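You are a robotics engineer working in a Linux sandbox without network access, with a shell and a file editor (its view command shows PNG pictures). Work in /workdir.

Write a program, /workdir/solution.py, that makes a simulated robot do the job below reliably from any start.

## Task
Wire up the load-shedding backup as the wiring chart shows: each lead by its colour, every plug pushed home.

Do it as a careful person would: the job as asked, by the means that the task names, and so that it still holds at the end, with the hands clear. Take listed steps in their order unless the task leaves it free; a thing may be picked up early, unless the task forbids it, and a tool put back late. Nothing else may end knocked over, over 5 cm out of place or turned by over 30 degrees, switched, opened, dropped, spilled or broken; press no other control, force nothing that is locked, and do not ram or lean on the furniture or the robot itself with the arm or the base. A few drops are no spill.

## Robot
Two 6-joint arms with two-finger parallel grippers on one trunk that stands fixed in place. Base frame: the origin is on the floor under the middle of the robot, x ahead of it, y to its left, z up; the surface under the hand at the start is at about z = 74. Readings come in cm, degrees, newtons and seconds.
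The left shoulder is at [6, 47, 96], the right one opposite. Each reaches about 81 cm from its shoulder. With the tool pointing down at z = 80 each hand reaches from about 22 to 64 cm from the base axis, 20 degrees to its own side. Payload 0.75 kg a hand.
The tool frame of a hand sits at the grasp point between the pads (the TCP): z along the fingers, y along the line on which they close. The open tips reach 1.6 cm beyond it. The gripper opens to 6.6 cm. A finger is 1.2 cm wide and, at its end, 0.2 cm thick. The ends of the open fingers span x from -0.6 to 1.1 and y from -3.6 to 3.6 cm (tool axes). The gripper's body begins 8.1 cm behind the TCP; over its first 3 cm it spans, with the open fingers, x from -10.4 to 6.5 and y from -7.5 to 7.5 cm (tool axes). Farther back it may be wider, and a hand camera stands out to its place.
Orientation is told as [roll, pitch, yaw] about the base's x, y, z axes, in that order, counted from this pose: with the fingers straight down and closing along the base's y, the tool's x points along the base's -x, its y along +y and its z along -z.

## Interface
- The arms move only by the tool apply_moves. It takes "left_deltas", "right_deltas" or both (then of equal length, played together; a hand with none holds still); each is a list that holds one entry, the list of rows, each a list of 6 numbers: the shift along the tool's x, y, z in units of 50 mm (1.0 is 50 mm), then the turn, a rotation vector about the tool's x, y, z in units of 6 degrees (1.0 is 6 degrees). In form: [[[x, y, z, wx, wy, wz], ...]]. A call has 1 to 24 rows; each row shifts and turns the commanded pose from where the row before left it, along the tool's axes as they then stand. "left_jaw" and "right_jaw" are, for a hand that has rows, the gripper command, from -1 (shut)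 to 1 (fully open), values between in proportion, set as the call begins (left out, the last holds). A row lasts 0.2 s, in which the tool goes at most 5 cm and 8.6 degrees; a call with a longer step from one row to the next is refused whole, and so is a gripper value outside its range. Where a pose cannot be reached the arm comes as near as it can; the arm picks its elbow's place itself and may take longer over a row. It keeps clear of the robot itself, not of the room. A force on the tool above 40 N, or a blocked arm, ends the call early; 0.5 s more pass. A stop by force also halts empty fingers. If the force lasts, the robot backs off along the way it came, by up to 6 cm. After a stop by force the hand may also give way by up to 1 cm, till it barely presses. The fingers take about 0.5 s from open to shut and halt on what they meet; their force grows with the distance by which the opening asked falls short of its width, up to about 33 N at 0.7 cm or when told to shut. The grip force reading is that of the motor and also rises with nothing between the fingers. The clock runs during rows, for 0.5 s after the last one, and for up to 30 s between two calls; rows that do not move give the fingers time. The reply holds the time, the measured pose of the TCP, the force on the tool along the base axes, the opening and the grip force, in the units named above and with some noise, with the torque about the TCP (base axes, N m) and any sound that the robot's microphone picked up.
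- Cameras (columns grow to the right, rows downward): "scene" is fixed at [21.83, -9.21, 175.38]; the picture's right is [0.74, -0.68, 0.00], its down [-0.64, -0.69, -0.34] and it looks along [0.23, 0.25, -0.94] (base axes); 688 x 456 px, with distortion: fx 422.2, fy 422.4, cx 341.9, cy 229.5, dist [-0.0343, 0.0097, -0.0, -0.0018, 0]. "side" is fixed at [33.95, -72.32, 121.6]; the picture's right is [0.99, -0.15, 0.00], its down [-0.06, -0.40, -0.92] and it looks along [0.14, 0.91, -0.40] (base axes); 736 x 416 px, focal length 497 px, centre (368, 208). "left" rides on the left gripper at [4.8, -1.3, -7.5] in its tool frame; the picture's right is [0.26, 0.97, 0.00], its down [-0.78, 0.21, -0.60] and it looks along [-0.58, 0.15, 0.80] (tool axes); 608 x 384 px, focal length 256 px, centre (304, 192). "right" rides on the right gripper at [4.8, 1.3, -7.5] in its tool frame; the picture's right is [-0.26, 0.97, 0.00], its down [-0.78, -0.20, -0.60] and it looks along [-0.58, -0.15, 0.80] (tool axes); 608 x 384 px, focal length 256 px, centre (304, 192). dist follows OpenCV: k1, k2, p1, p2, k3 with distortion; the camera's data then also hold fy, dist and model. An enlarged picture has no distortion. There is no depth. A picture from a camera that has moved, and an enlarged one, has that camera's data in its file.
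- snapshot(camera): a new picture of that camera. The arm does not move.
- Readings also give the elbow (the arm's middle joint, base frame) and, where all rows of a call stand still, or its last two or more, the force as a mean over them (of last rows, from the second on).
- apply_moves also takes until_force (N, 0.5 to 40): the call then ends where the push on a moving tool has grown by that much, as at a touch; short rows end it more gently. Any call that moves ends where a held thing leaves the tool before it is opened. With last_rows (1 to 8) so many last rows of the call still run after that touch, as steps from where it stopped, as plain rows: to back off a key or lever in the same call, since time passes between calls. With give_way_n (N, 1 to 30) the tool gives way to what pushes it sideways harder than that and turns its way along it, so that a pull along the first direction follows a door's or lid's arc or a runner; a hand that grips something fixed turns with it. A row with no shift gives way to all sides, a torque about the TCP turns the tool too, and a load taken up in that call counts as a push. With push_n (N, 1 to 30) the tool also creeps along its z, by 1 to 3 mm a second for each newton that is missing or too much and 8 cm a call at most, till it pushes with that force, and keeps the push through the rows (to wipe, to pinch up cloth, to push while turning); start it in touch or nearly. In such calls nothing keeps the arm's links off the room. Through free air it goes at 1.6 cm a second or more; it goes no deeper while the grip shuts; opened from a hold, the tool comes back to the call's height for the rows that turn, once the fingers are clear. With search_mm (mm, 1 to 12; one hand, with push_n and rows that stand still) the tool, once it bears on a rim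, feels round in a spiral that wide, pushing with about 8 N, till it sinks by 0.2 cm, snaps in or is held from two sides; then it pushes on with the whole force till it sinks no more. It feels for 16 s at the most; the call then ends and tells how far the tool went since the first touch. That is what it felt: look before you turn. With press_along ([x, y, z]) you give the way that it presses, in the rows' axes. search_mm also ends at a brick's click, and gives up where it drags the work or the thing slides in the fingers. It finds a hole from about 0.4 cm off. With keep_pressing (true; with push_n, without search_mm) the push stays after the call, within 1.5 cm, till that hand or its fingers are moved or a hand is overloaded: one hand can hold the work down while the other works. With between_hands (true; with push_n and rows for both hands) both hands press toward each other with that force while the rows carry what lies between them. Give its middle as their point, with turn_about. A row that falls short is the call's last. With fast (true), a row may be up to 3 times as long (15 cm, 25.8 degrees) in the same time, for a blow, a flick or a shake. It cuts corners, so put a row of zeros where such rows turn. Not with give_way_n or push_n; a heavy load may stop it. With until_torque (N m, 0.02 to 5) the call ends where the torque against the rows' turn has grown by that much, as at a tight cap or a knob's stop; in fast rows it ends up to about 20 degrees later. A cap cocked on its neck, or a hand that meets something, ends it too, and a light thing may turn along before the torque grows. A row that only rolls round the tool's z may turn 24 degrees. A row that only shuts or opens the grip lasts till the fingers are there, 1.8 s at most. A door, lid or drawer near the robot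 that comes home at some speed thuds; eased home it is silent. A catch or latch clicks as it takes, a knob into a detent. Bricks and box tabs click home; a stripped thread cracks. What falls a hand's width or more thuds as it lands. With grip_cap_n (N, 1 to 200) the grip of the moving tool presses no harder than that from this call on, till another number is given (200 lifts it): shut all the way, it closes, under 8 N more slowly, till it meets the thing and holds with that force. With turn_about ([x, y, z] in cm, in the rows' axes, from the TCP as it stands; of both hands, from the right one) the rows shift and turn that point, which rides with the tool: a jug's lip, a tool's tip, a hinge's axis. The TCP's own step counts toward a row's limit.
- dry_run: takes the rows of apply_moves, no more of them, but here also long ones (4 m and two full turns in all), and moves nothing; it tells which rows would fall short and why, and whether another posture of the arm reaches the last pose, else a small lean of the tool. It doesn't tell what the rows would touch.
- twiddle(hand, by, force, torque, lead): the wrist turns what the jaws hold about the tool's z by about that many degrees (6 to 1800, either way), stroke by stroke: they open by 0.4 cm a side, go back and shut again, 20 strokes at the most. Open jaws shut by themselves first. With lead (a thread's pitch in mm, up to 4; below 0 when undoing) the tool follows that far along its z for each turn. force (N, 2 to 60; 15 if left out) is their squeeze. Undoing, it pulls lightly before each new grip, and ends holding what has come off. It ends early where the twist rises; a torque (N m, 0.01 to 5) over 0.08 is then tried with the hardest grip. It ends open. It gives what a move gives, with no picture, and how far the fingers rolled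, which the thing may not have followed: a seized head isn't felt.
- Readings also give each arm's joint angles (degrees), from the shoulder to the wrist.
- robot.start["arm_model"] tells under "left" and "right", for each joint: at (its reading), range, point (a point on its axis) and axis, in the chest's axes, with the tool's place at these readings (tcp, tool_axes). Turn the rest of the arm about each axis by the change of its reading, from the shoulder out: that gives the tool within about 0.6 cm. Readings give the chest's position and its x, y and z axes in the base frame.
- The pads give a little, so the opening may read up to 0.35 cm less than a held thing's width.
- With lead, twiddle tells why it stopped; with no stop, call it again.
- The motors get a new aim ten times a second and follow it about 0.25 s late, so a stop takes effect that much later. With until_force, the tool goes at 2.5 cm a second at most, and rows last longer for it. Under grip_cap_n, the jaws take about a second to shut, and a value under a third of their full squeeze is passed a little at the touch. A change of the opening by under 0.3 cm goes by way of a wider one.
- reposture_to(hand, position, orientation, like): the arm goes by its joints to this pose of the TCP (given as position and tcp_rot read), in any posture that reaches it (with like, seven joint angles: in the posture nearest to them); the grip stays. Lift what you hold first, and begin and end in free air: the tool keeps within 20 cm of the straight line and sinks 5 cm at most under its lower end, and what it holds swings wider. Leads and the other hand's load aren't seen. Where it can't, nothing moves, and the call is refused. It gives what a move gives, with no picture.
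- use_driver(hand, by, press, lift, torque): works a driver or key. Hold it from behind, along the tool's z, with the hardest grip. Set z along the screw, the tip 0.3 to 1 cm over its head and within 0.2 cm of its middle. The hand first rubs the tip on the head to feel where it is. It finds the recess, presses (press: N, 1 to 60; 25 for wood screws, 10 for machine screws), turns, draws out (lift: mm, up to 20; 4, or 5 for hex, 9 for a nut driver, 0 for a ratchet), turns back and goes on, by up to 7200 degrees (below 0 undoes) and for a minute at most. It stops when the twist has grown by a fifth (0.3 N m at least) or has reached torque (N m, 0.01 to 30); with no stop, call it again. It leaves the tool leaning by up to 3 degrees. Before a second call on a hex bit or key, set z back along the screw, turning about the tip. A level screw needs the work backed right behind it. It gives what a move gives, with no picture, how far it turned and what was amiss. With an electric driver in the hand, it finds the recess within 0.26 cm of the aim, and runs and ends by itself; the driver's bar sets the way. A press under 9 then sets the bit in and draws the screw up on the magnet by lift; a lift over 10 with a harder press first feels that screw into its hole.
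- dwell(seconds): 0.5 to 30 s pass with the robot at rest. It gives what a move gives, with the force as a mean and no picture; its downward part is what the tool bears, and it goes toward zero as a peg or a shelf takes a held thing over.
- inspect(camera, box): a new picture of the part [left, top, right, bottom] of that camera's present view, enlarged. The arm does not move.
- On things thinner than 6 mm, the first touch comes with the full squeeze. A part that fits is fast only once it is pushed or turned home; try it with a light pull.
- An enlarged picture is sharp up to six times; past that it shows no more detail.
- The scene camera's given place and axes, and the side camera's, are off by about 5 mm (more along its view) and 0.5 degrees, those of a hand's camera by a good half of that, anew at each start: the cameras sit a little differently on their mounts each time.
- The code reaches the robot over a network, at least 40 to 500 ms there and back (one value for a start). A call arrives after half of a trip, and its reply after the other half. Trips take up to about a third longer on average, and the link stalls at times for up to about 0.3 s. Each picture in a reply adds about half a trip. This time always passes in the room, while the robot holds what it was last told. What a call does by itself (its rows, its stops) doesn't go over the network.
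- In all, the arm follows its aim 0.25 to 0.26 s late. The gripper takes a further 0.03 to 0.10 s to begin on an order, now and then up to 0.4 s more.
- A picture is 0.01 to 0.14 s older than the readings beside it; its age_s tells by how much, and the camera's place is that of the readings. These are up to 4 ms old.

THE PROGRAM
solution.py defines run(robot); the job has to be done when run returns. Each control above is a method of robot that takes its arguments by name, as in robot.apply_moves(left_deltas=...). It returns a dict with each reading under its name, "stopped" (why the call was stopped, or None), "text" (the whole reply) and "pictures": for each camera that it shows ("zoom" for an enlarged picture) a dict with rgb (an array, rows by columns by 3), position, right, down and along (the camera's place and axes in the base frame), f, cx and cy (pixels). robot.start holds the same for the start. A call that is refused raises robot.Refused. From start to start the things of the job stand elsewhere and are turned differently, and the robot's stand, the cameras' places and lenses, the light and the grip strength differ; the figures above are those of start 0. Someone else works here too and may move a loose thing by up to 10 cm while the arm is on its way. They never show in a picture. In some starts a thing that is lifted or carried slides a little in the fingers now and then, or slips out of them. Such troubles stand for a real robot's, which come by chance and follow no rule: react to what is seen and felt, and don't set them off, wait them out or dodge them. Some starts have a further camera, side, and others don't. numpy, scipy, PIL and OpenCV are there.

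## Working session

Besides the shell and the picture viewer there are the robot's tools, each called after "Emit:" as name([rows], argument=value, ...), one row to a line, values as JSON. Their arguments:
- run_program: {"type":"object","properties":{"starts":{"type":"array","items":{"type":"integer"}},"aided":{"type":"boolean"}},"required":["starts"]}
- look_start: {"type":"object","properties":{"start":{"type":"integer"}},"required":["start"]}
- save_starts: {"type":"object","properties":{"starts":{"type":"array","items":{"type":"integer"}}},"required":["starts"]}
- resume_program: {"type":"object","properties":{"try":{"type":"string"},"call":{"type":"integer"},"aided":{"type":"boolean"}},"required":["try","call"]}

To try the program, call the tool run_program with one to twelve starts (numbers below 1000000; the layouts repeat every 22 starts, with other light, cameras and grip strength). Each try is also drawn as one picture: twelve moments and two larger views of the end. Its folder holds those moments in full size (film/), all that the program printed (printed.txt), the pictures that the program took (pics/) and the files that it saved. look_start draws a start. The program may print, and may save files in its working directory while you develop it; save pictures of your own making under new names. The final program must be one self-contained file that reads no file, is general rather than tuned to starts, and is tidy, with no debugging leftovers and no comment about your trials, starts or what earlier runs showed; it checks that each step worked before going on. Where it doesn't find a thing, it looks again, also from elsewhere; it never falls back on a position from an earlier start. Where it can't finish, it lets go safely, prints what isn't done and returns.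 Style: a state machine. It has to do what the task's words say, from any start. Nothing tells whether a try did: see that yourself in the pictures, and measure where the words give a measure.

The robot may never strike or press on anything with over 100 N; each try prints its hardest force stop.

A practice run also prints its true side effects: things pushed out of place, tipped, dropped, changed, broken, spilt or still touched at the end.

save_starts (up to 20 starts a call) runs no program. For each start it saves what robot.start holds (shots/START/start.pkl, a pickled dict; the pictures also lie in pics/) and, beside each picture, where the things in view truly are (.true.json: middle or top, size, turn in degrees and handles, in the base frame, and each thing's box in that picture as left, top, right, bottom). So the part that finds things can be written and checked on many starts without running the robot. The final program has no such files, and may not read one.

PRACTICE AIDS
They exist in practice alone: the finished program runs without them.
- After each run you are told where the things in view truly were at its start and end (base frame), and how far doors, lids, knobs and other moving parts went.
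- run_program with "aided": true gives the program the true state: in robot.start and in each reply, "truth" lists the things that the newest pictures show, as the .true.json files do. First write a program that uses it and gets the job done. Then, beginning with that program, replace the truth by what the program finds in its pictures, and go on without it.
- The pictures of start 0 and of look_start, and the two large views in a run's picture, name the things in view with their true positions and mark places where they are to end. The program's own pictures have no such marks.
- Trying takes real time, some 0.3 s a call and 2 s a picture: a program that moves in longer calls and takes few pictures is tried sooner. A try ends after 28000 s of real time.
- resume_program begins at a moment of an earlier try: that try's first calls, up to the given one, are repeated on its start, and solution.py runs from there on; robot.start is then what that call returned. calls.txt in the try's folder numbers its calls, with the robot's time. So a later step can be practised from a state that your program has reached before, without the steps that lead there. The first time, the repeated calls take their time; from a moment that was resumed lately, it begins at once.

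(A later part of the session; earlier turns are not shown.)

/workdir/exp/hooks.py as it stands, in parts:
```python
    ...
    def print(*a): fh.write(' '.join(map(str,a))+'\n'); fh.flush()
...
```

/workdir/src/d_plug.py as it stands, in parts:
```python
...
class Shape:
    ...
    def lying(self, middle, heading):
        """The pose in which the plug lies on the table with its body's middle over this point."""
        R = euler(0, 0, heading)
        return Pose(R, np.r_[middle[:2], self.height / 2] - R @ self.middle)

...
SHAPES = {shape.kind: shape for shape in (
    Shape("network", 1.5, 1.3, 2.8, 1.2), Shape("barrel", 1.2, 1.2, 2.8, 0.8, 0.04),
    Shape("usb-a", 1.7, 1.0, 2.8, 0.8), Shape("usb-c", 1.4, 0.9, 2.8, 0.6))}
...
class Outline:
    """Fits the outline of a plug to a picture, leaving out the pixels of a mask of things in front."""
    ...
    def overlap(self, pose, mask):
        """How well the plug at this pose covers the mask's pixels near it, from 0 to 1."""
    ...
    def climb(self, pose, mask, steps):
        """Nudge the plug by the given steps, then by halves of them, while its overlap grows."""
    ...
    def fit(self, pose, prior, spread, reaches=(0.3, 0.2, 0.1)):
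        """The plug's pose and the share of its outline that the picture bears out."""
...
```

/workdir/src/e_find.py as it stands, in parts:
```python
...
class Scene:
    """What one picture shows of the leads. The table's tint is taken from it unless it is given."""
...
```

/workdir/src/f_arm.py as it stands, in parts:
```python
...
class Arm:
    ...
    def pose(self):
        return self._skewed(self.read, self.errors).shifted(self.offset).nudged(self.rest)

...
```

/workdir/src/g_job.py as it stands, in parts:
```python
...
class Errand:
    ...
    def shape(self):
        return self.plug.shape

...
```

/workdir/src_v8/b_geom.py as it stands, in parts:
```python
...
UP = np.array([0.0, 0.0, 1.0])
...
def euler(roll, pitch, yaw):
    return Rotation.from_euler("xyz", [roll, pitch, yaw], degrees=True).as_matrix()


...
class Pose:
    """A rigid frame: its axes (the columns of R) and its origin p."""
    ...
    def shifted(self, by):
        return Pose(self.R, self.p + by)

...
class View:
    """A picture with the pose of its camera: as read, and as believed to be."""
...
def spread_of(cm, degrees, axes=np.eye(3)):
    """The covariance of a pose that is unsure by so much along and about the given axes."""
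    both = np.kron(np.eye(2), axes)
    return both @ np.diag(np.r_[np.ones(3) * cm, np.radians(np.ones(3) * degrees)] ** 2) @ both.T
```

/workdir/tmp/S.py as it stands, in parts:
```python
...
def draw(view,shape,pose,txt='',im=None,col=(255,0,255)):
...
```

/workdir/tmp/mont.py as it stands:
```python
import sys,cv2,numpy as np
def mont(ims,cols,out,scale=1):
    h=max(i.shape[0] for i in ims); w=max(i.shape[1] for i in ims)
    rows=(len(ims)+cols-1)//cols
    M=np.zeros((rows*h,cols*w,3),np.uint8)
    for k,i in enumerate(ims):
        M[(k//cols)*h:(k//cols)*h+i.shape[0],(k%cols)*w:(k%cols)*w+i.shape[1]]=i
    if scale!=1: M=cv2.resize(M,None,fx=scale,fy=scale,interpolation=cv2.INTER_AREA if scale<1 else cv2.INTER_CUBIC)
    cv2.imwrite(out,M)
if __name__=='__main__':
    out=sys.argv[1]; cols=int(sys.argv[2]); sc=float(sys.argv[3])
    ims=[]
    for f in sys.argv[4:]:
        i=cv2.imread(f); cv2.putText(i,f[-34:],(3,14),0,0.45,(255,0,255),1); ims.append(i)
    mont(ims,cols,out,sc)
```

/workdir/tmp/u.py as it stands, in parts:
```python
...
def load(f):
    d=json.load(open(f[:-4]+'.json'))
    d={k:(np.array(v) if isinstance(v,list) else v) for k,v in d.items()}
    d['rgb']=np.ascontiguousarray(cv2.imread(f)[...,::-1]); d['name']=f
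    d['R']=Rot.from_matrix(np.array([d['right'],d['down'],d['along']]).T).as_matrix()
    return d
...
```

View /workdir/tmp/m.jpg

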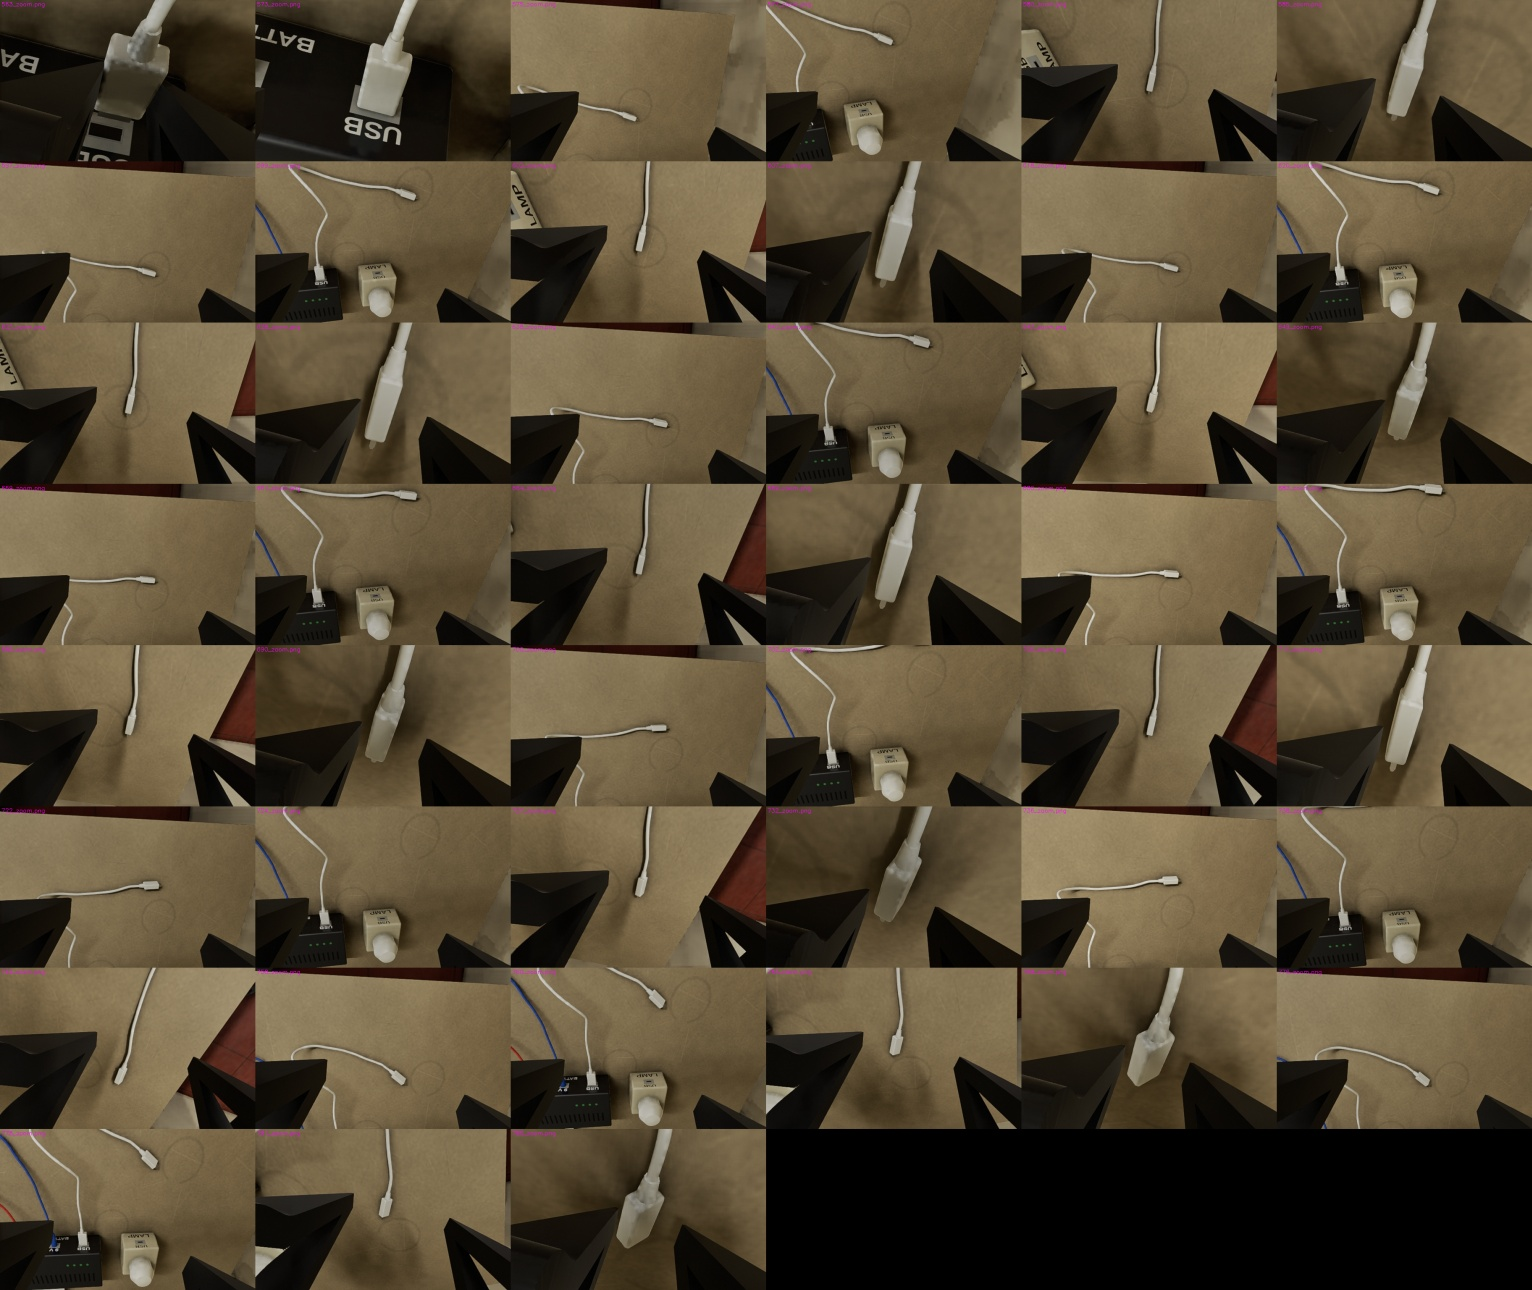

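```bash
cd /workdir && python3 - <<'E'
import json,glob
f=sorted(glob.glob('shots/0/pics/*.true.json'))[0]
d=json.load(open(f)); print(d.keys())
for t in d['things'][:6]: print(t)
E
ls exp; awk '$1>=515 && $1<=600' runs/031_start132/calls.txt | awk '{printf "%s:%d%s ", $1,$2,substr($4,1,1)}'; echo; ls runs/031_start132/pics | grep png | awk -F_ '$1>=540 && $1<=625' | tr '\n' ' '; grep -h "at the end" -r runs/030_start127/*.txt | head -2
```

```text
dict_keys(['time_s', 'things'])
{'name': 'blue lead', 'centre': [36.6, 37.5, 74.2], 'corners': [[29.8, 39.8, 74.2], [30.2, 33.9, 74.2], [46.6, 34.0, 74.6], [45.5, 43.2, 74.6]], 'top_z': 74.6, 'box': [303, 0, 387, 92]}
{'name': 'blue plug', 'centre': [47.6, 43.4, 74.6], 'size': [1.2, 1.2, 4.6], 'yaw': -83.0, 'tilt': 90, 'foot_top_z': [74.0, 75.2], 'box': [356, 92, 368, 122]}
{'name': 'blue plug', 'centre': [48.7, 34.3, 74.6], 'size': [1.2, 1.2, 4.6], 'yaw': -83.0, 'tilt': 90, 'foot_top_z': [74.0, 75.2], 'box': [299, 85, 308, 116]}
{'name': 'white lead', 'centre': [35.6, 20.7, 74.2], 'corners': [[28.7, 22.4, 74.2], [29.4, 17.0, 74.2], [46.8, 18.7, 74.5], [42.7, 27.6, 74.4]], 'top_z': 74.5, 'box': [185, 0, 266, 63]}
{'name': 'white plug', 'centre': [44.6, 27.9, 74.4], 'size': [1.4, 0.9, 4.4], 'yaw': -81.0, 'tilt': 90, 'foot_top_z': [74.0, 74.9], 'box': [260, 45, 271, 79]}
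{'name': 'white plug', 'centre': [48.9, 19.3, 74.5], 'size': [1.7, 1.0, 4.6], 'yaw': -75.0, 'tilt': 90, 'foot_top_z': [74.0, 75.0], 'box': [197, 63, 214, 96]}
__pycache__
dbg.py
e1.py
e2.py
e3.py
e5.py
hooks.py
lift.py
short.py
515:867a 516:869a 517:871a 518:872a 519:873s 520:873i 521:876a 522:876i 523:878a 524:878i 525:883a 526:883i 527:884i 528:886a 529:887a 530:890a 531:890i 532:890i 533:893a 534:895a 535:896a 536:900a 537:902a 538:904a 539:905a 540:907a 541:911a 542:914a 543:914i 544:916a 545:916i 546:922a 547:922i 548:922i 549:925a 550:926a 551:929a 552:929i 553:929i 554:931a 555:933a 556:935a 557:939a 558:941a 559:943a 560:944a 561:948a 562:951a 563:951i 564:953a 565:953i 566:959a 567:959i 568:960i 569:962a 570:963a 571:966a 572:966i 573:966i 574:969a 575:970a 576:972a 577:976a 578:978a 579:980a 580:981a 581:986a 582:988a 583:989i 584:990a 585:991i 586:996a 587:996i 588:996i 589:999a 590:1000a 591:1003a 592:1003i 593:1003i 594:1006a 595:1007a 596:1009a 597:1013a 598:1015a 599:1017a 600:1019a 
542_zoom.png 544_zoom.png 546_zoom.png 550_zoom.png 556_left.png 558_zoom.png 562_left.png 563_zoom.png 572_left.png 573_zoom.png 575_zoom.png 577_zoom.png 579_zoom.png 580_zoom.png 584_zoom.png 585_zoom.png 597_zoom.png 599_zoom.png 601_zoom.png 602_zoom.png 606_zoom.png 607_zoom.png 618_zoom.png 620_zoom.png 622_zoom.png 623_zoom.png # notes (dev only)
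```

```bash
cd /workdir && cat src/e_find.py
```

```text
# ---------------------------------------------------------------------------- the leads

@dataclass(frozen=True)
class Spot:
    """A place on a cord: a frame with its x toward the plug, and how far behind the plug's front."""
    frame: Pose
    behind: float


@dataclass(eq=False)
class Sighting:
    """A plug seen lying on the table, and what is known of its cord."""
    colour: str
    shape: Shape
    pose: Pose
    score: float = 1.0
    cord: tuple = ()        # spots along the cord
    under: tuple = ()       # where the cord runs under other leads: how far behind, their colour
    scene: "Scene" = None   # a view from above, for as long as nothing has been moved since

    @property
    def middle(self):
        return self.pose(self.shape.middle)

    @property
    def body(self):
        """Points spread over the body."""
        return self.pose(grid(np.linspace(-2.4, -0.4, 5), [-0.3, 0.3], 0))

    @property
    def level(self):
        return self.shape.lying(self.middle, self.pose.heading)

    def agrees_with(self, other):
        return (np.linalg.norm((self.middle - other.middle)[:2]) < 2
                and abs(wrap(self.pose.heading - other.pose.heading)) < 20)


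def from_above(views, hidden, y):
    """The table about this y as if seen straight down, pieced from views taken at one place."""
    scale, half, far, eye = 14, 26, 2, views[0].pose.p
    across = y + half - np.arange(2 * half * scale) / scale
    table = grid(np.arange(far, -TABLE_DEPTH, -1 / scale), across, 0.3).reshape(-1, len(across), 3)
    rgb, filled = np.zeros(table.shape), np.zeros(table.shape[:2], bool)
    for view, mask in zip(views, hidden):
        pixels = view.project(table)
        shown = view.inside(pixels) & (view.sample(mask, pixels) == 0)
        part = view.sample(view.rgb, pixels) + 0.5
        if np.any(shown & filled):
            part *= np.median(rgb[shown & filled] / part[shown & filled], axis=0)
        rgb[shown & ~filled] = part[shown & ~filled]
        filled |= shown
    return View({"rgb": np.minimum(rgb, 255), "f": scale * (eye[2] - 0.3), "position": eye,
                 "cx": (y + half - eye[1]) * scale + 0.5, "cy": (far - eye[0]) * scale + 0.5,
                 "right": [0, -1, 0], "down": -AHEAD, "along": -UP})


class Scene:
    """What one picture shows of the leads. The table's tint is taken from it unless it is given."""

    def __init__(self, view, table=None):
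        self.view = view
        rows, columns = np.indices(view.rgb.shape[:2])
        rays = np.dstack([(np.dstack([columns, rows]) - view.centre) / view.f, np.ones(rows.shape)])
        rays = rays @ view.pose.R.T
        self.range = (view.pose.p[2] - 0.6) / np.maximum(-rays[..., 2], 1e-3)
        self.ground = view.pose.p + rays * self.range[..., None]
        on_table = (self.ground[..., 0] > -TABLE_DEPTH) & (abs(self.ground[..., 1]) < TABLE_SIDE)
        self.zone = on_table & (self.ground[..., 0] < -0.7) & (self.range < 48)
        colours = tints(cv2.GaussianBlur(view.rgb, (0, 0), 0.8))
        if table is None:
            table = colours[self.zone] if self.zone.any() else colours.reshape(-1, 3)
            table = np.median(table[table[:, 2] >= np.percentile(table[:, 2], 40)], axis=0)
        self.table = table
        red, blue, bright = np.moveaxis(colours - table, -1, 0)
        self.dark = bright < -1.15
        pale = blue > np.clip(-0.5 * table[1], 0.08, 0.11)
        masks = {
            "white": pale & (blue < 0.5) & (abs(red + 0.1) < 0.15) & (bright > -0.1),
            "blue": (blue > 0.5) & (red < -0.16),
            "red": (red > 0.55) & on_table,
            "yellow": (blue < -0.48) & (red > -0.25) & (red < 0.45),
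            "green": (red < -0.42) & (blue < 0.1),
        }
        self.masks = {colour: cv2.morphologyEx(mask.astype(np.uint8), cv2.MORPH_OPEN, SPECK)
                      for colour, mask in masks.items()}
        self.bare = (self.others() == 0) & ~self.dark

    def others(self, *colours):
        """A mask of the leads that have none of these colours."""
        masks = [mask for colour, mask in self.masks.items() if colour not in colours]
        return cv2.dilate(np.max(masks, axis=0), SPECK)

    def share(self, mask, points):
        """The share of the points that fall on the mask."""
        return self.view.sample(np.asarray(mask, np.float32), self.view.project(points)[None]).mean()

    def _thick_spots(self, colour):
        """Places on the table where the colour, bridged under other cords, is wider than a cord."""
        mask, size = self.masks[colour], 2 * round(self.view.f / 70) + 1
        closed = cv2.morphologyEx(mask, cv2.MORPH_CLOSE, np.ones((size, size), np.uint8))
        thickness = cv2.distanceTransform(mask | (closed & self.others(colour)), cv2.DIST_L2, 5)
        thickness = thickness * self.range / self.view.f * self.zone
        for _ in range(5):
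            peak = np.unravel_index(thickness.argmax(), thickness.shape)
            if thickness[peak] < 0.37:
                break
            if thickness[peak] < 1.4:
                yield self.ground[peak]
            thickness[np.linalg.norm(self.ground - self.ground[peak], axis=2) < 2.8] = 0

    def _plugs_at(self, spot, colour, shape):
        """A plug of this shape fitted to a thick spot: the likelier way round, and the other if in doubt."""
        mask = self.masks[colour]
        outline = Outline(self.view, shape, self.others(colour) & (1 - mask))
        guesses = [shape.lying(spot + along * euler(0, 0, heading)[:, 0], heading)
                   for heading in range(0, 360, 20) for along in (-0.3, 0.5)]
        likeliest = max(guesses, key=lambda pose: outline.overlap(pose, mask))
        steps = np.diag([0.2, 0.2, 0, 0, 0, np.radians(6)])[[0, 1, 5]]
        for about in (0, 180):
            guess = shape.lying(likeliest(shape.middle), likeliest.heading + about)
            pose, support = outline.best_fit(outline.climb(guess, mask, steps),
                                             spread_of([1, 1, 0.15], [2.5, 2.5, 15]), [-0.4 * np.eye(6)[0]])
            yield Sighting(colour, shape, pose, min(support, outline.overlap(pose, mask) + 0.1))
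            if support > 0.9:
                break

    def _likeliest_plug(self, spot, colour, kinds):
        """The plug that best fits a thick spot: lying flat, unless one on its edge fits clearly better."""
        flat = max((plug for kind in kinds for plug in self._plugs_at(spot, colour, SHAPES[kind])),
                   key=lambda plug: plug.score)
        shapes = [ON_EDGE[kind] for kind in kinds if kind in ON_EDGE and flat.score < 0.85]
        standing = [plug for shape in shapes for plug in self._plugs_at(spot, colour, shape)
                    if plug.score > max(flat.score + 0.1, 0.8)]
        return max([flat, *standing], key=lambda plug: plug.score)

    def plugs(self, colour, kinds):
        """The plugs of this colour and these kinds that lie in view, the clearest first."""
        found, plugs = [self._likeliest_plug(spot, colour, kinds) for spot in self._thick_spots(colour)], []
        for plug in sorted(found, key=lambda plug: -plug.score):
            if (plug.score > 0.66 and self.share(self.masks[colour], plug.body) > 0.4
                    and all(np.linalg.norm(plug.middle - other.middle) > 1.1 for other in plugs)):
                plugs.append(plug)
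        return plugs

    def _in_the_way(self, colour, frame, length, inner, outer):
        """The area of leads in a strip along the frame's x; its own colour may fill the middle."""
        strip = frame(grid(np.linspace(-length / 2, length / 2, 15), np.linspace(-outer, outer, 21), 0))
        beside = np.tile(np.abs(np.linspace(-outer, outer, 21)) > inner, 15)
        own = self.share(self.masks[colour], strip[beside]) * beside.mean()
        return (own + self.share(self.others(colour), strip)) * length * 2 * outer

    def tangle(self, plug):
        """The area of cords that lie on the plug or where the fingers would come down beside it."""
        half, frame = plug.shape.width / 2, Pose(plug.pose.R, plug.pose([-1.6, 0, 0]))
        return self._in_the_way(plug.colour, frame, 2.0, half + 0.25, half + CLEARANCE / 2 + 0.1)

    def clutter(self, colour, spot):
        """The area of other cords where the fingers would come down to pinch this one."""
        return self._in_the_way(colour, spot.frame, 2.4, 0.6, 1.3)

    def vacated(self, plug):
        """Whether the table is seen bare where the plug lay."""
        return self.share(self.bare, plug.body) > 0.8

    def follow(self, plug):
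        """Spots along the plug's cord: the smooth line from its tail that keeps best to its colour."""
        stride, bends = 0.4, np.radians(np.arange(-18, 19, 6))
        worth = np.where(self.masks[plug.colour], 1, np.where(self.others(plug.colour), -0.15, -1))
        worth = cv2.GaussianBlur(worth.astype(np.float32), (0, 0), 1.2)
        best = np.r_[plug.pose(plug.shape.tail)[:2], np.radians(plug.pose.heading)][None]
        lines, totals, record = best[None], np.zeros(1), 0
        for _ in range(round(0.6 * CORD_LENGTH / stride)):
            lines, bend = np.repeat(lines, len(bends), axis=0), np.tile(bends, len(totals))
            heading = lines[:, -1, 2] + bend
            ends = np.c_[lines[:, -1, :2] - stride * np.c_[np.cos(heading), np.sin(heading)], heading]
            gain = self.view.sample(worth, self.view.project(ends * [1, 1, 0] + 0.3 * UP)[None], -1)[0]
            totals = np.repeat(totals, len(bends)) + gain - 3 * bend ** 2
            order = np.argsort(-totals)
            distinct = np.unique((ends[order] / 0.13).round(), axis=0, return_index=True)[1]
            kept = order[np.sort(distinct)][:400]
            lines, totals = np.concatenate([lines, ends[:, None]], axis=1)[kept], totals[kept]
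            if totals[0] < record - 3.5:
                break
            if totals[0] > record:
                best, record = lines[0], totals[0]
        headings = ndimage.gaussian_filter1d(best[:, 2], 1.5, mode="nearest")
        return tuple(Spot(Pose(turn(heading * UP), [x, y, Shape.CORD]), k * stride - plug.shape.tail[0])
                     for k, ((x, y, _), heading) in enumerate(zip(best, headings)))

    def covers(self, plug):
        """Where other leads lie across the plug's cord: how far behind the plug, and their colours."""
        stretch = grid(np.linspace(-0.3, 0.3, 7), 0, 0)
        return tuple((spot.behind, colour) for spot in plug.cord for colour, mask in self.masks.items()
                     if colour != plug.colour and self.share(mask, spot.frame(stretch)) > 0.2)

    def trace(self, plug):
        """Note the course of the plug's cord; turn the plug about if the cord leaves by its other end."""
        plug.cord = self.follow(plug)
        if len(plug.cord) < 8:
            turned = replace(plug, pose=plug.shape.lying(plug.middle, plug.pose.heading + 180))
            cord = self.follow(turned)
            if len(cord) > 16:
                plug.pose, plug.cord = turned.pose, cord
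        plug.under = self.covers(plug)

    def cord_near(self, colour, spot):
        """The spot moved sideways and turned onto the cord as this picture shows it; or None."""
        stretch = grid(np.linspace(-1.2, 1.2, 9), [-0.15, 0, 0.15], 0)
        trials = [(spot.frame @ Pose(euler(0, 0, angle), [0, aside, 0]), abs(aside) + abs(angle) / 30)
                  for aside, angle in grid(np.arange(-2, 2.01, 0.08), np.arange(-20, 21, 5))]
        own = self.masks[colour].astype(np.float32)
        frame = max(trials, key=lambda trial: self.share(own, trial[0](stretch)) - 0.05 * trial[1])[0]
        return Spot(frame, spot.behind) if self.share(own, frame(stretch)) > 0.55 else None

    def clearance(self, points):
        """How far each point of the table is from any lead and from what the picture hides."""
        taken = ~self.bare
        taken[[0, -1]] = taken[:, [0, -1]] = True
        distance = cKDTree(self.ground[taken][::3, :2]).query(points[..., :2])[0]
        return distance * self.view.inside(self.view.project(points))


def camera_on_hand(view, mount, opening):
    """Where the camera truly sits in the tool's frame, from the fingertips' corners; or None."""
    colours = tints(cv2.GaussianBlur(view.rgb, (0, 0), 0.8))
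    colours -= np.median(colours[:len(colours) // 2].reshape(-1, 3), axis=0)
    dark = (colours[..., 2] < -0.4) & (abs(colours[..., 0]) < 0.35) & (abs(colours[..., 1]) < 0.55)
    stout = ndimage.distance_transform_edt(dark) > 6
    labels, _ = ndimage.label(dark & (ndimage.distance_transform_edt(~stout) < 11))
    across, through = [], []
    for side in (-1, 1):
        corner = np.array([TIP_BACK, side * opening / 2, TIP_REACH])
        tip, beyond = view.project([corner, corner + [0.8, -0.6 * side, 0]], mount)
        pixels = np.argwhere(labels)[:, ::-1]
        pixels = pixels[np.linalg.norm(pixels - tip, axis=1) < 2 * np.linalg.norm(beyond - tip)]
        if len(pixels) < 200:
            return None
        owners = labels[pixels[:, 1], pixels[:, 0]]
        pixels = pixels[owners == np.bincount(owners).argmax()]
        ray = mount.R @ np.r_[(pixels[np.argmax(pixels @ (beyond - tip))] - view.centre) / view.f, 1]
        across.append(np.eye(3) - np.outer(ray, ray) / (ray @ ray))
        through.append(across[-1] @ corner)
    place, miss = np.linalg.lstsq(np.vstack(across), np.concatenate(through), rcond=None)[:2]
    if miss[0] > 0.1 ** 2 or np.linalg.norm(place - mount.p) > 1.6:
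        return None
    return Pose(mount.R, place)
```

```bash
cd /workdir/runs/031_start132/pics && python3 /workdir/tmp/mont.py /workdir/tmp/m.jpg 6 0.42 $(ls *.png | awk -F_ '($1>=28 && $1<=135) || ($1>=530 && $1<=558)' | python3 -c "
import sys
L=[l.strip() for l in sys.stdin]; o=[]; p=-9
for l in L:
    n=int(l[:3])
    if n==p+1: o[-1]=l
    else: o.append(l)
    p=n
print(' '.join(o[:54]))")
```

```text
(no output)
```

View /workdir/tmp/m.jpg

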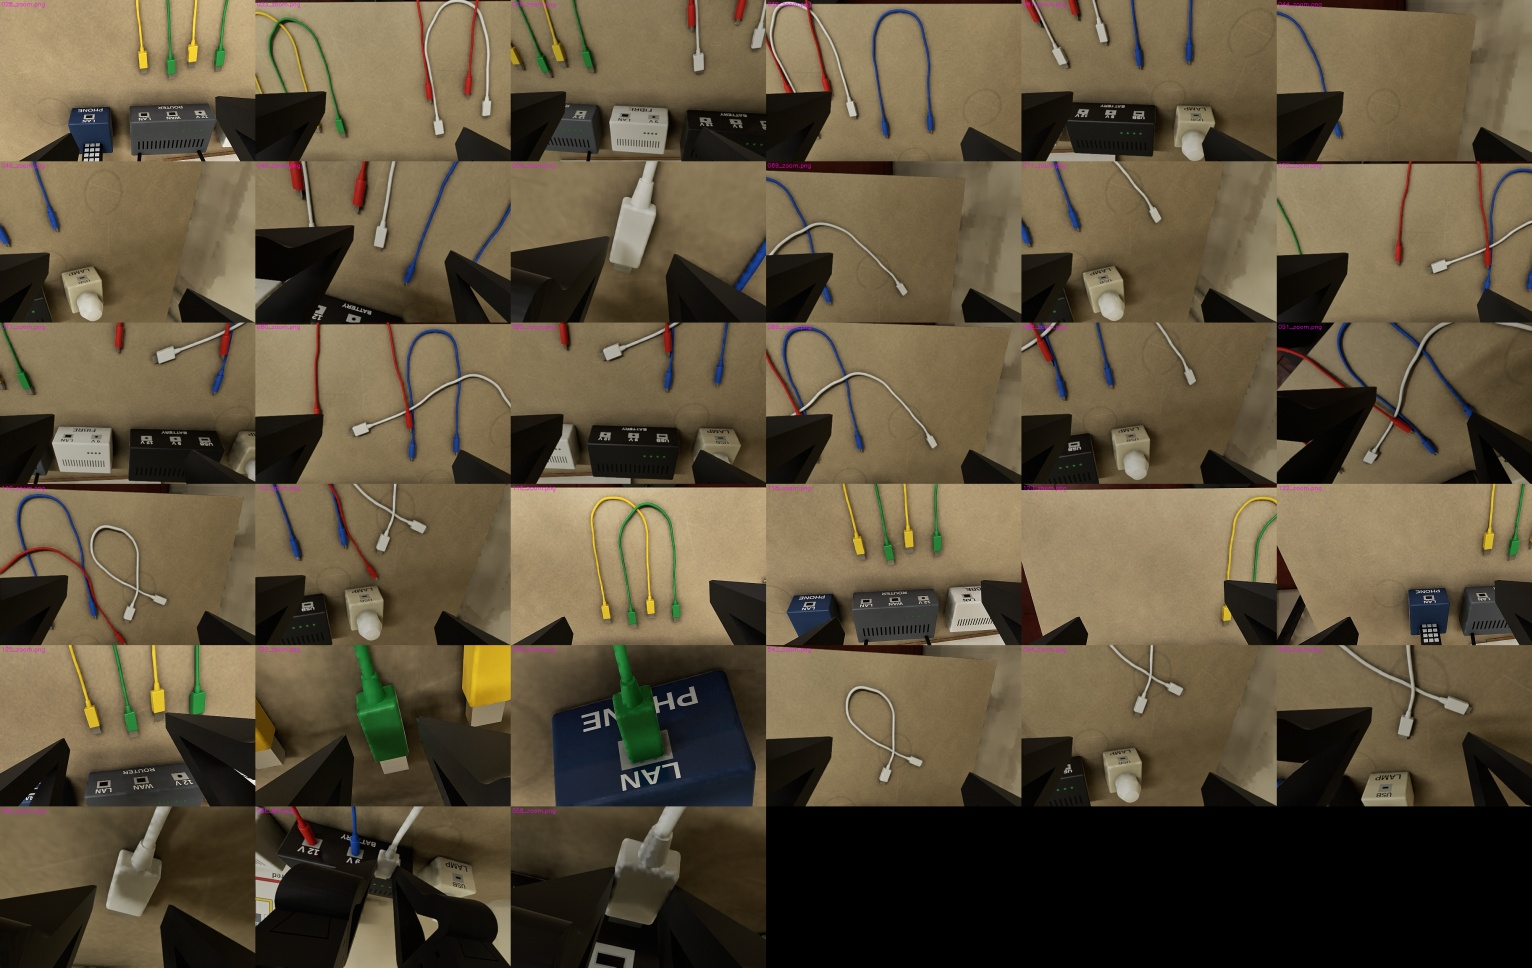

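```bash
cd /workdir && sed -n 75,125p src/b_geom.py; cat tmp/u.py | head -20; cat runs/031_start132/pics/585_zoom.json; ls runs/031_start132/pics | grep png | awk -F_ '$1>=580' | tr '\n' ' '; grep -n "^== white\|Setback\|pick" runs/030_start127/trace.txt | tail -24
```

```text
        self.f = picture["f"]
        self.centre = np.array([picture["cx"], picture["cy"]]) - 0.5
        axes = np.array([picture["right"], picture["down"], picture["along"]]).T
        self.read = Pose(Rotation.from_matrix(axes).as_matrix(), picture["position"])
        self.pose = self.read

    def project(self, points, pose=None):
        pose = pose or self.pose
        seen = (np.asarray(points, float) - pose.p) @ pose.R
        return seen[..., :2] / np.maximum(seen[..., 2:], 0.5) * self.f + self.centre

    def inside(self, pixels, margin=0):
        size = np.array(self.rgb.shape[1::-1])
        return np.all((pixels >= margin) & (pixels <= size - 1 - margin), axis=-1)

    def silhouette(self, corners):
        """A mask of the pixels that the convex solid with these corners covers."""
        pixels = (np.clip(self.project(corners), -3000, 3000) * 8).round().astype(np.int32)
        mask = np.zeros(self.rgb.shape[:2], np.uint8)
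        return cv2.fillConvexPoly(mask, cv2.convexHull(pixels), 1, shift=3)

    def sample(self, image, pixels, border=0):
        """The image's values at a two-dimensional array of pixel places."""
        pixels = np.clip(pixels, -1e4, 1e4).astype(np.float32)
        return cv2.remap(image, pixels[..., 0], pixels[..., 1], cv2.INTER_LINEAR,
                         borderValue=(border,) * 4)


def solve_pose(pose, prior, spread, misses, rounds=5):
    """The pose near the prior that makes misses(pose), rows in units of noise, robustly small."""
    for slack in np.geomspace(2.0 ** rounds, 2.0, rounds):
        miss = misses(pose)
        slope = np.stack([(misses(pose.nudged(step)) - miss).ravel() / 1e-4
                          for step in np.eye(6) * 1e-4], axis=1)
        weight = np.repeat((1 + (miss ** 2).sum(1) / slack ** 2) ** -2.0, miss.shape[1])
        firmness = np.linalg.inv(spread)
        normal = slope.T @ (slope * weight[:, None]) + firmness
        pull = slope.T @ (weight * miss.ravel()) + firmness @ pose.minus(prior)
        pose = pose.nudged(-np.linalg.solve(normal, pull))
    return pose, np.linalg.inv(normal)


def spread_of(cm, degrees, axes=np.eye(3)):
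    """The covariance of a pose that is unsure by so much along and about the given axes."""
    both = np.kron(np.eye(2), axes)
    return both @ np.diag(np.r_[np.ones(3) * cm, np.radians(np.ones(3) * degrees)] ** 2) @ both.T

import json,cv2,numpy as np,glob,pickle,sys
from scipy.spatial.transform import Rotation as Rot
from scipy.optimize import least_squares
sys.path.insert(0,'/workdir/tmp')
from mont import mont
def load(f):
    d=json.load(open(f[:-4]+'.json'))
    d={k:(np.array(v) if isinstance(v,list) else v) for k,v in d.items()}
    d['rgb']=np.ascontiguousarray(cv2.imread(f)[...,::-1]); d['name']=f
    d['R']=Rot.from_matrix(np.array([d['right'],d['down'],d['along']]).T).as_matrix()
    return d
def proj(d,P,R=None,t=None):
    R=d['R'] if R is None else R; t=d['position'] if t is None else t
    Q=(np.asarray(P,float)-t)@R
    return Q[...,:2]/Q[...,2:]*d['f']+[d['cx'],d['cy']]
def rect(d,x,y0,y1,z0,z1,s,R=None,t=None):
    ys=np.arange(y1,y0,-1/s); zs=np.arange(z1,z0,-1/s)
    Z,Y=np.meshgrid(zs,ys,indexing='ij')
    uv=proj(d,np.stack([np.full_like(Y,x),Y,Z],-1),R,t).astype('f4')-0.5
    return cv2.remap(d['rgb'],uv[...,0],uv[...,1],cv2.INTER_LINEAR)
{"position": [44.81, 44.38, 83.66], "right": [-0.9828, 0.1662, -0.0812], "down": [0.0327, 0.5883, 0.8079], "along": [0.1821, 0.7914, -0.5836], "f": 639.7, "cx": 294.0, "cy": 359.8, "age_s": 0.03}580_zoom.png 584_zoom.png 585_zoom.png 597_zoom.png 599_zoom.png 601_zoom.png 602_zoom.png 606_zoom.png 607_zoom.png 618_zoom.png 620_zoom.png 622_zoom.png 623_zoom.png 627_zoom.png 628_zoom.png 638_zoom.png 640_zoom.png 642_zoom.png 643_zoom.png 648_zoom.png 649_zoom.png 659_zoom.png 661_zoom.png 663_zoom.png 664_zoom.png 668_zoom.png 669_zoom.png 680_zoom.png 682_zoom.png 684_zoom.png 685_zoom.png 689_zoom.png 690_zoom.png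 700_zoom.png 702_zoom.png 704_zoom.png 705_zoom.png 710_zoom.png 711_zoom.png 721_zoom.png 722_zoom.png 724_zoom.png 726_zoom.png 727_zoom.png 731_zoom.png 732_zoom.png 735_zoom.png 736_zoom.png 738_zoom.png 741_zoom.png 742_zoom.png 758_zoom.png 760_zoom.png 762_zoom.png 763_zoom.png 767_zoom.png 768_zoom.png 776_zoom.png 778_zoom.png 780_zoom.png 781_zoom.png 785_zoom.png 786_zoom.png 793_zoom.png 795_zoom.png 797_zoom.png 798_zoom.png 812_zoom.png 814_zoom.png 816_zoom.png 817_zoom.png 821_zoom.png 822_zoom.png 828_left.png 830_zoom.png 831_zoom.png 834_left.png 835_zoom.png 844_left.png 845_zoom.png 847_left.png 848_zoom.png 850_left.png 851_left.png 852_zoom.png 853_zoom.png 854_zoom.png 856_left.png 857_left.png 858_zoom.png 859_zoom.png 863_right.png 864_right.png 865_zoom.png 866_zoom.png 867_zoom.png 869_right.png 870_right.png 871_zoom.png 75: pick left -28 at [-12.0 31.2 0.4] h 66 sc 1.00   pic 155
84: pick right -20 at [-9.6 -48.3 0.4] h -5 sc 1.00   pic 166
93: pick right -24 at [-11.1 -50.4 0.5] h -57 sc 1.00   pic 177
101:== white -> BATTERY USB at [-10.4 49.6] h 7 t 863.2 call 523 cord 25 under  pic 187
102: pick left -16 at [-10.5 49.5 0.5] h 7 sc 0.86   pic 188
106:Setback: the white plug has slid in the fingers.
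113:== white -> BATTERY USB at [-10.3 49.2] h 21 t 976.9 call 605 cord 25 under  pic 226
119:== white -> BATTERY USB at [-9.8 43.0] h -3 t 1017.5 call 626 cord 25 under  pic 231
120: pick left -20 at [-9.6 42.9 0.5] h -3 sc 1.00   pic 232
128:== white -> LAMP USB at [-13.0 43.4] h 63 t 1068.5 call 658 cord 14 under  pic 242
129:Setback: the white plug is not seen clearly from near by.
131:== white -> LAMP USB at [-13.0 43.4] h 63 t 1078.7 call 665 cord 14 under  pic 246
132:Setback: the white plug is not seen clearly from near by.
134:== white -> LAMP USB at [-12.9 43.5] h 63 t 1089.4 call 671 cord 14 under  pic 250
139:== white -> LAMP USB at [-9.5 36.5] h 0 t 1126.2 call 691 cord 0 under  pic 254
141:Setback: the white plug is not seen clearly from near by.
143:== white -> LAMP USB at [-8.0 37.5] h 47 t 1134.9 call 698 cord 18 under  pic 258
144:Setback: the white plug is not seen clearly from near by.
146:== white -> LAMP USB at [-8.0 37.5] h 47 t 1144.5 call 704 cord 18 under  pic 262
151:== white -> LAMP USB at [-12.7 42.6] h 56 t 1179.5 call 723 cord 16 under  pic 266
152:Setback: the white plug is not seen clearly from near by.
154:== white -> LAMP USB at [-12.7 42.6] h 56 t 1189.1 call 730 cord 16 under  pic 270
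155:Setback: the white plug is not seen clearly from near by.
157:== white -> LAMP USB at [-12.7 42.6] h 56 t 1198.5 call 736 cord 16 under  pic 274
```

```bash
cd /workdir && cat > tmp/t_tilt.py <<'E'
from S import *
import json
ims=[]
def guess(v,shape):
    sc=Scene(v); m=sc.masks['white']
    rgb=v.rgb.astype(int); m=((rgb.sum(2)>1.25*np.median(rgb.sum(2)))&(rgb[...,2]>0.68*rgb[...,0])).astype(np.uint8)
    d=cv2.distanceTransform(m,cv2.DIST_L2,5); pk=np.unravel_index(d.argmax(),d.shape)
    g=sc.ground[pk]; h=np.degrees(np.arctan2(v.pose.R[1,2],v.pose.R[0,2]))
    O=Outline(v,shape,np.zeros(m.shape,np.uint8))
    P=max((shape.lying(g+a*euler(0,0,h+dh)[:,0],h+dh) for dh in range(-30,31,5) for a in(-.6,-.3,0,.3,.6)),key=lambda p:O.overlap(p,m))
    return O,O.climb(P,m,np.diag([0.2,0.2,0,0,0,np.radians(4)])[[0,1,5]]),m
for n in (585,607,628,649,669,690,711,732,768,786,822,550):
    d=json.load(open(f'/workdir/runs/031_start132/pics/{n}_zoom.json')); d['rgb']=cv2.imread(f'/workdir/runs/031_start132/pics/{n}_zoom.png')[...,::-1]
    d['position']=np.array(d['position'])+[-59,-9,-74.]
    v=View(d); shape=SHAPES['usb-c' if n>560 else 'usb-a']; O,P,m=guess(v,shape); res=[]; t=time.time()
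    for r in range(-75,91,15):
        Q=P@Pose(euler(r,0,0),[0,0,0]); Q=Q.shifted(-Q(shape.body)[:,2].min()*UP)
        Q=O.climb(Q,m,np.diag([0.15,0.15,0,0,0,np.radians(3)])[[0,1,5]])
        F,s=O.fit(Q,Q,spread_of([.5,.5,.6],[12,4,8],euler(0,0,P.heading)))
        res.append((s,np.degrees(np.arctan2(F.R[2,1],F.R[2,2])),F))
    print(n,' '.join('%3.0f:%.2f'%(r,s) for s,r,_ in res),'%.1fs'%(time.time()-t))
    s,r,F=max(res,key=lambda x:x[0]); ims.append(draw(v,shape,F,'%d %.0f %.2f'%(n,r,s))[:,150:470])
mont(ims,6,'/workdir/tmp/m.jpg',0.8)
E
cd tmp && python3 t_tilt.py
```

```text
585 -77:0.84 -77:0.83 -77:0.87 -76:0.83   0:0.41   2:0.40   4:0.39   6:0.24   6:0.28  90:0.87  89:0.86  90:0.95 1.2s
607 -80:0.74 -89:0.95 -80:0.78  -7:0.48  -6:0.25   8:0.42  15:0.37  13:0.69  94:0.87  88:0.93  88:0.97  91:0.90 1.4s
628 -87:0.95 -88:0.95 -81:0.85 -75:0.45  -2:0.49  11:0.44   3:0.45  10:0.28  11:0.47  87:0.96  88:0.97  95:0.95 1.3s
649 -80:0.95 -80:0.95 -64:0.48 -62:0.45   9:0.40   7:0.37  11:0.52  11:0.48  40:0.52  53:0.40  91:0.88  91:0.88 1.2s
669 -84:1.00 -83:1.00 -81:0.94   8:0.48   9:0.49   9:0.48  -1:0.49   0:0.48  95:0.97  95:0.99  89:0.93  97:0.99 1.3s
690 -81:0.96 -81:0.97 -81:0.96 -36:0.41   1:0.46   5:0.47   6:0.48   8:0.46  54:0.44  89:0.61  91:0.93  91:0.93 1.3s
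711 -86:0.99 -86:0.99 -82:0.97  -4:0.35   6:0.48   2:0.51   4:0.35  -4:0.49  91:0.63  93:0.76  92:0.99  94:1.00 1.2s
732 -71:0.97 -71:0.97 -71:0.97 -71:0.97   2:0.52  13:0.58  19:0.42  20:0.39  73:0.66  88:0.74  89:0.76  90:0.76 1.3s
768 -45:1.00 -45:1.00 -45:1.00 -45:1.00 -45:1.00  -6:0.63  13:0.66  36:0.61  42:0.65  68:0.56  70:0.60  84:0.44 1.3s
786 -47:1.00 -47:1.00 -47:1.00 -47:1.00 -46:0.92   9:0.65  12:0.69  13:0.68  42:0.66  67:0.58  68:0.60  74:0.37 1.4s
822 -34:0.79 -21:0.99 -19:0.99 -19:0.99 -18:1.00 -18:1.00  19:0.65  34:0.71  35:0.74  38:0.69  44:0.69  61:0.56 1.3s
550 -86:0.47 -46:0.57 -36:0.72 -18:0.77   2:0.83   2:0.83   2:0.85  16:0.75  53:0.64  61:0.66  68:0.65  78:0.53 1.4s
```

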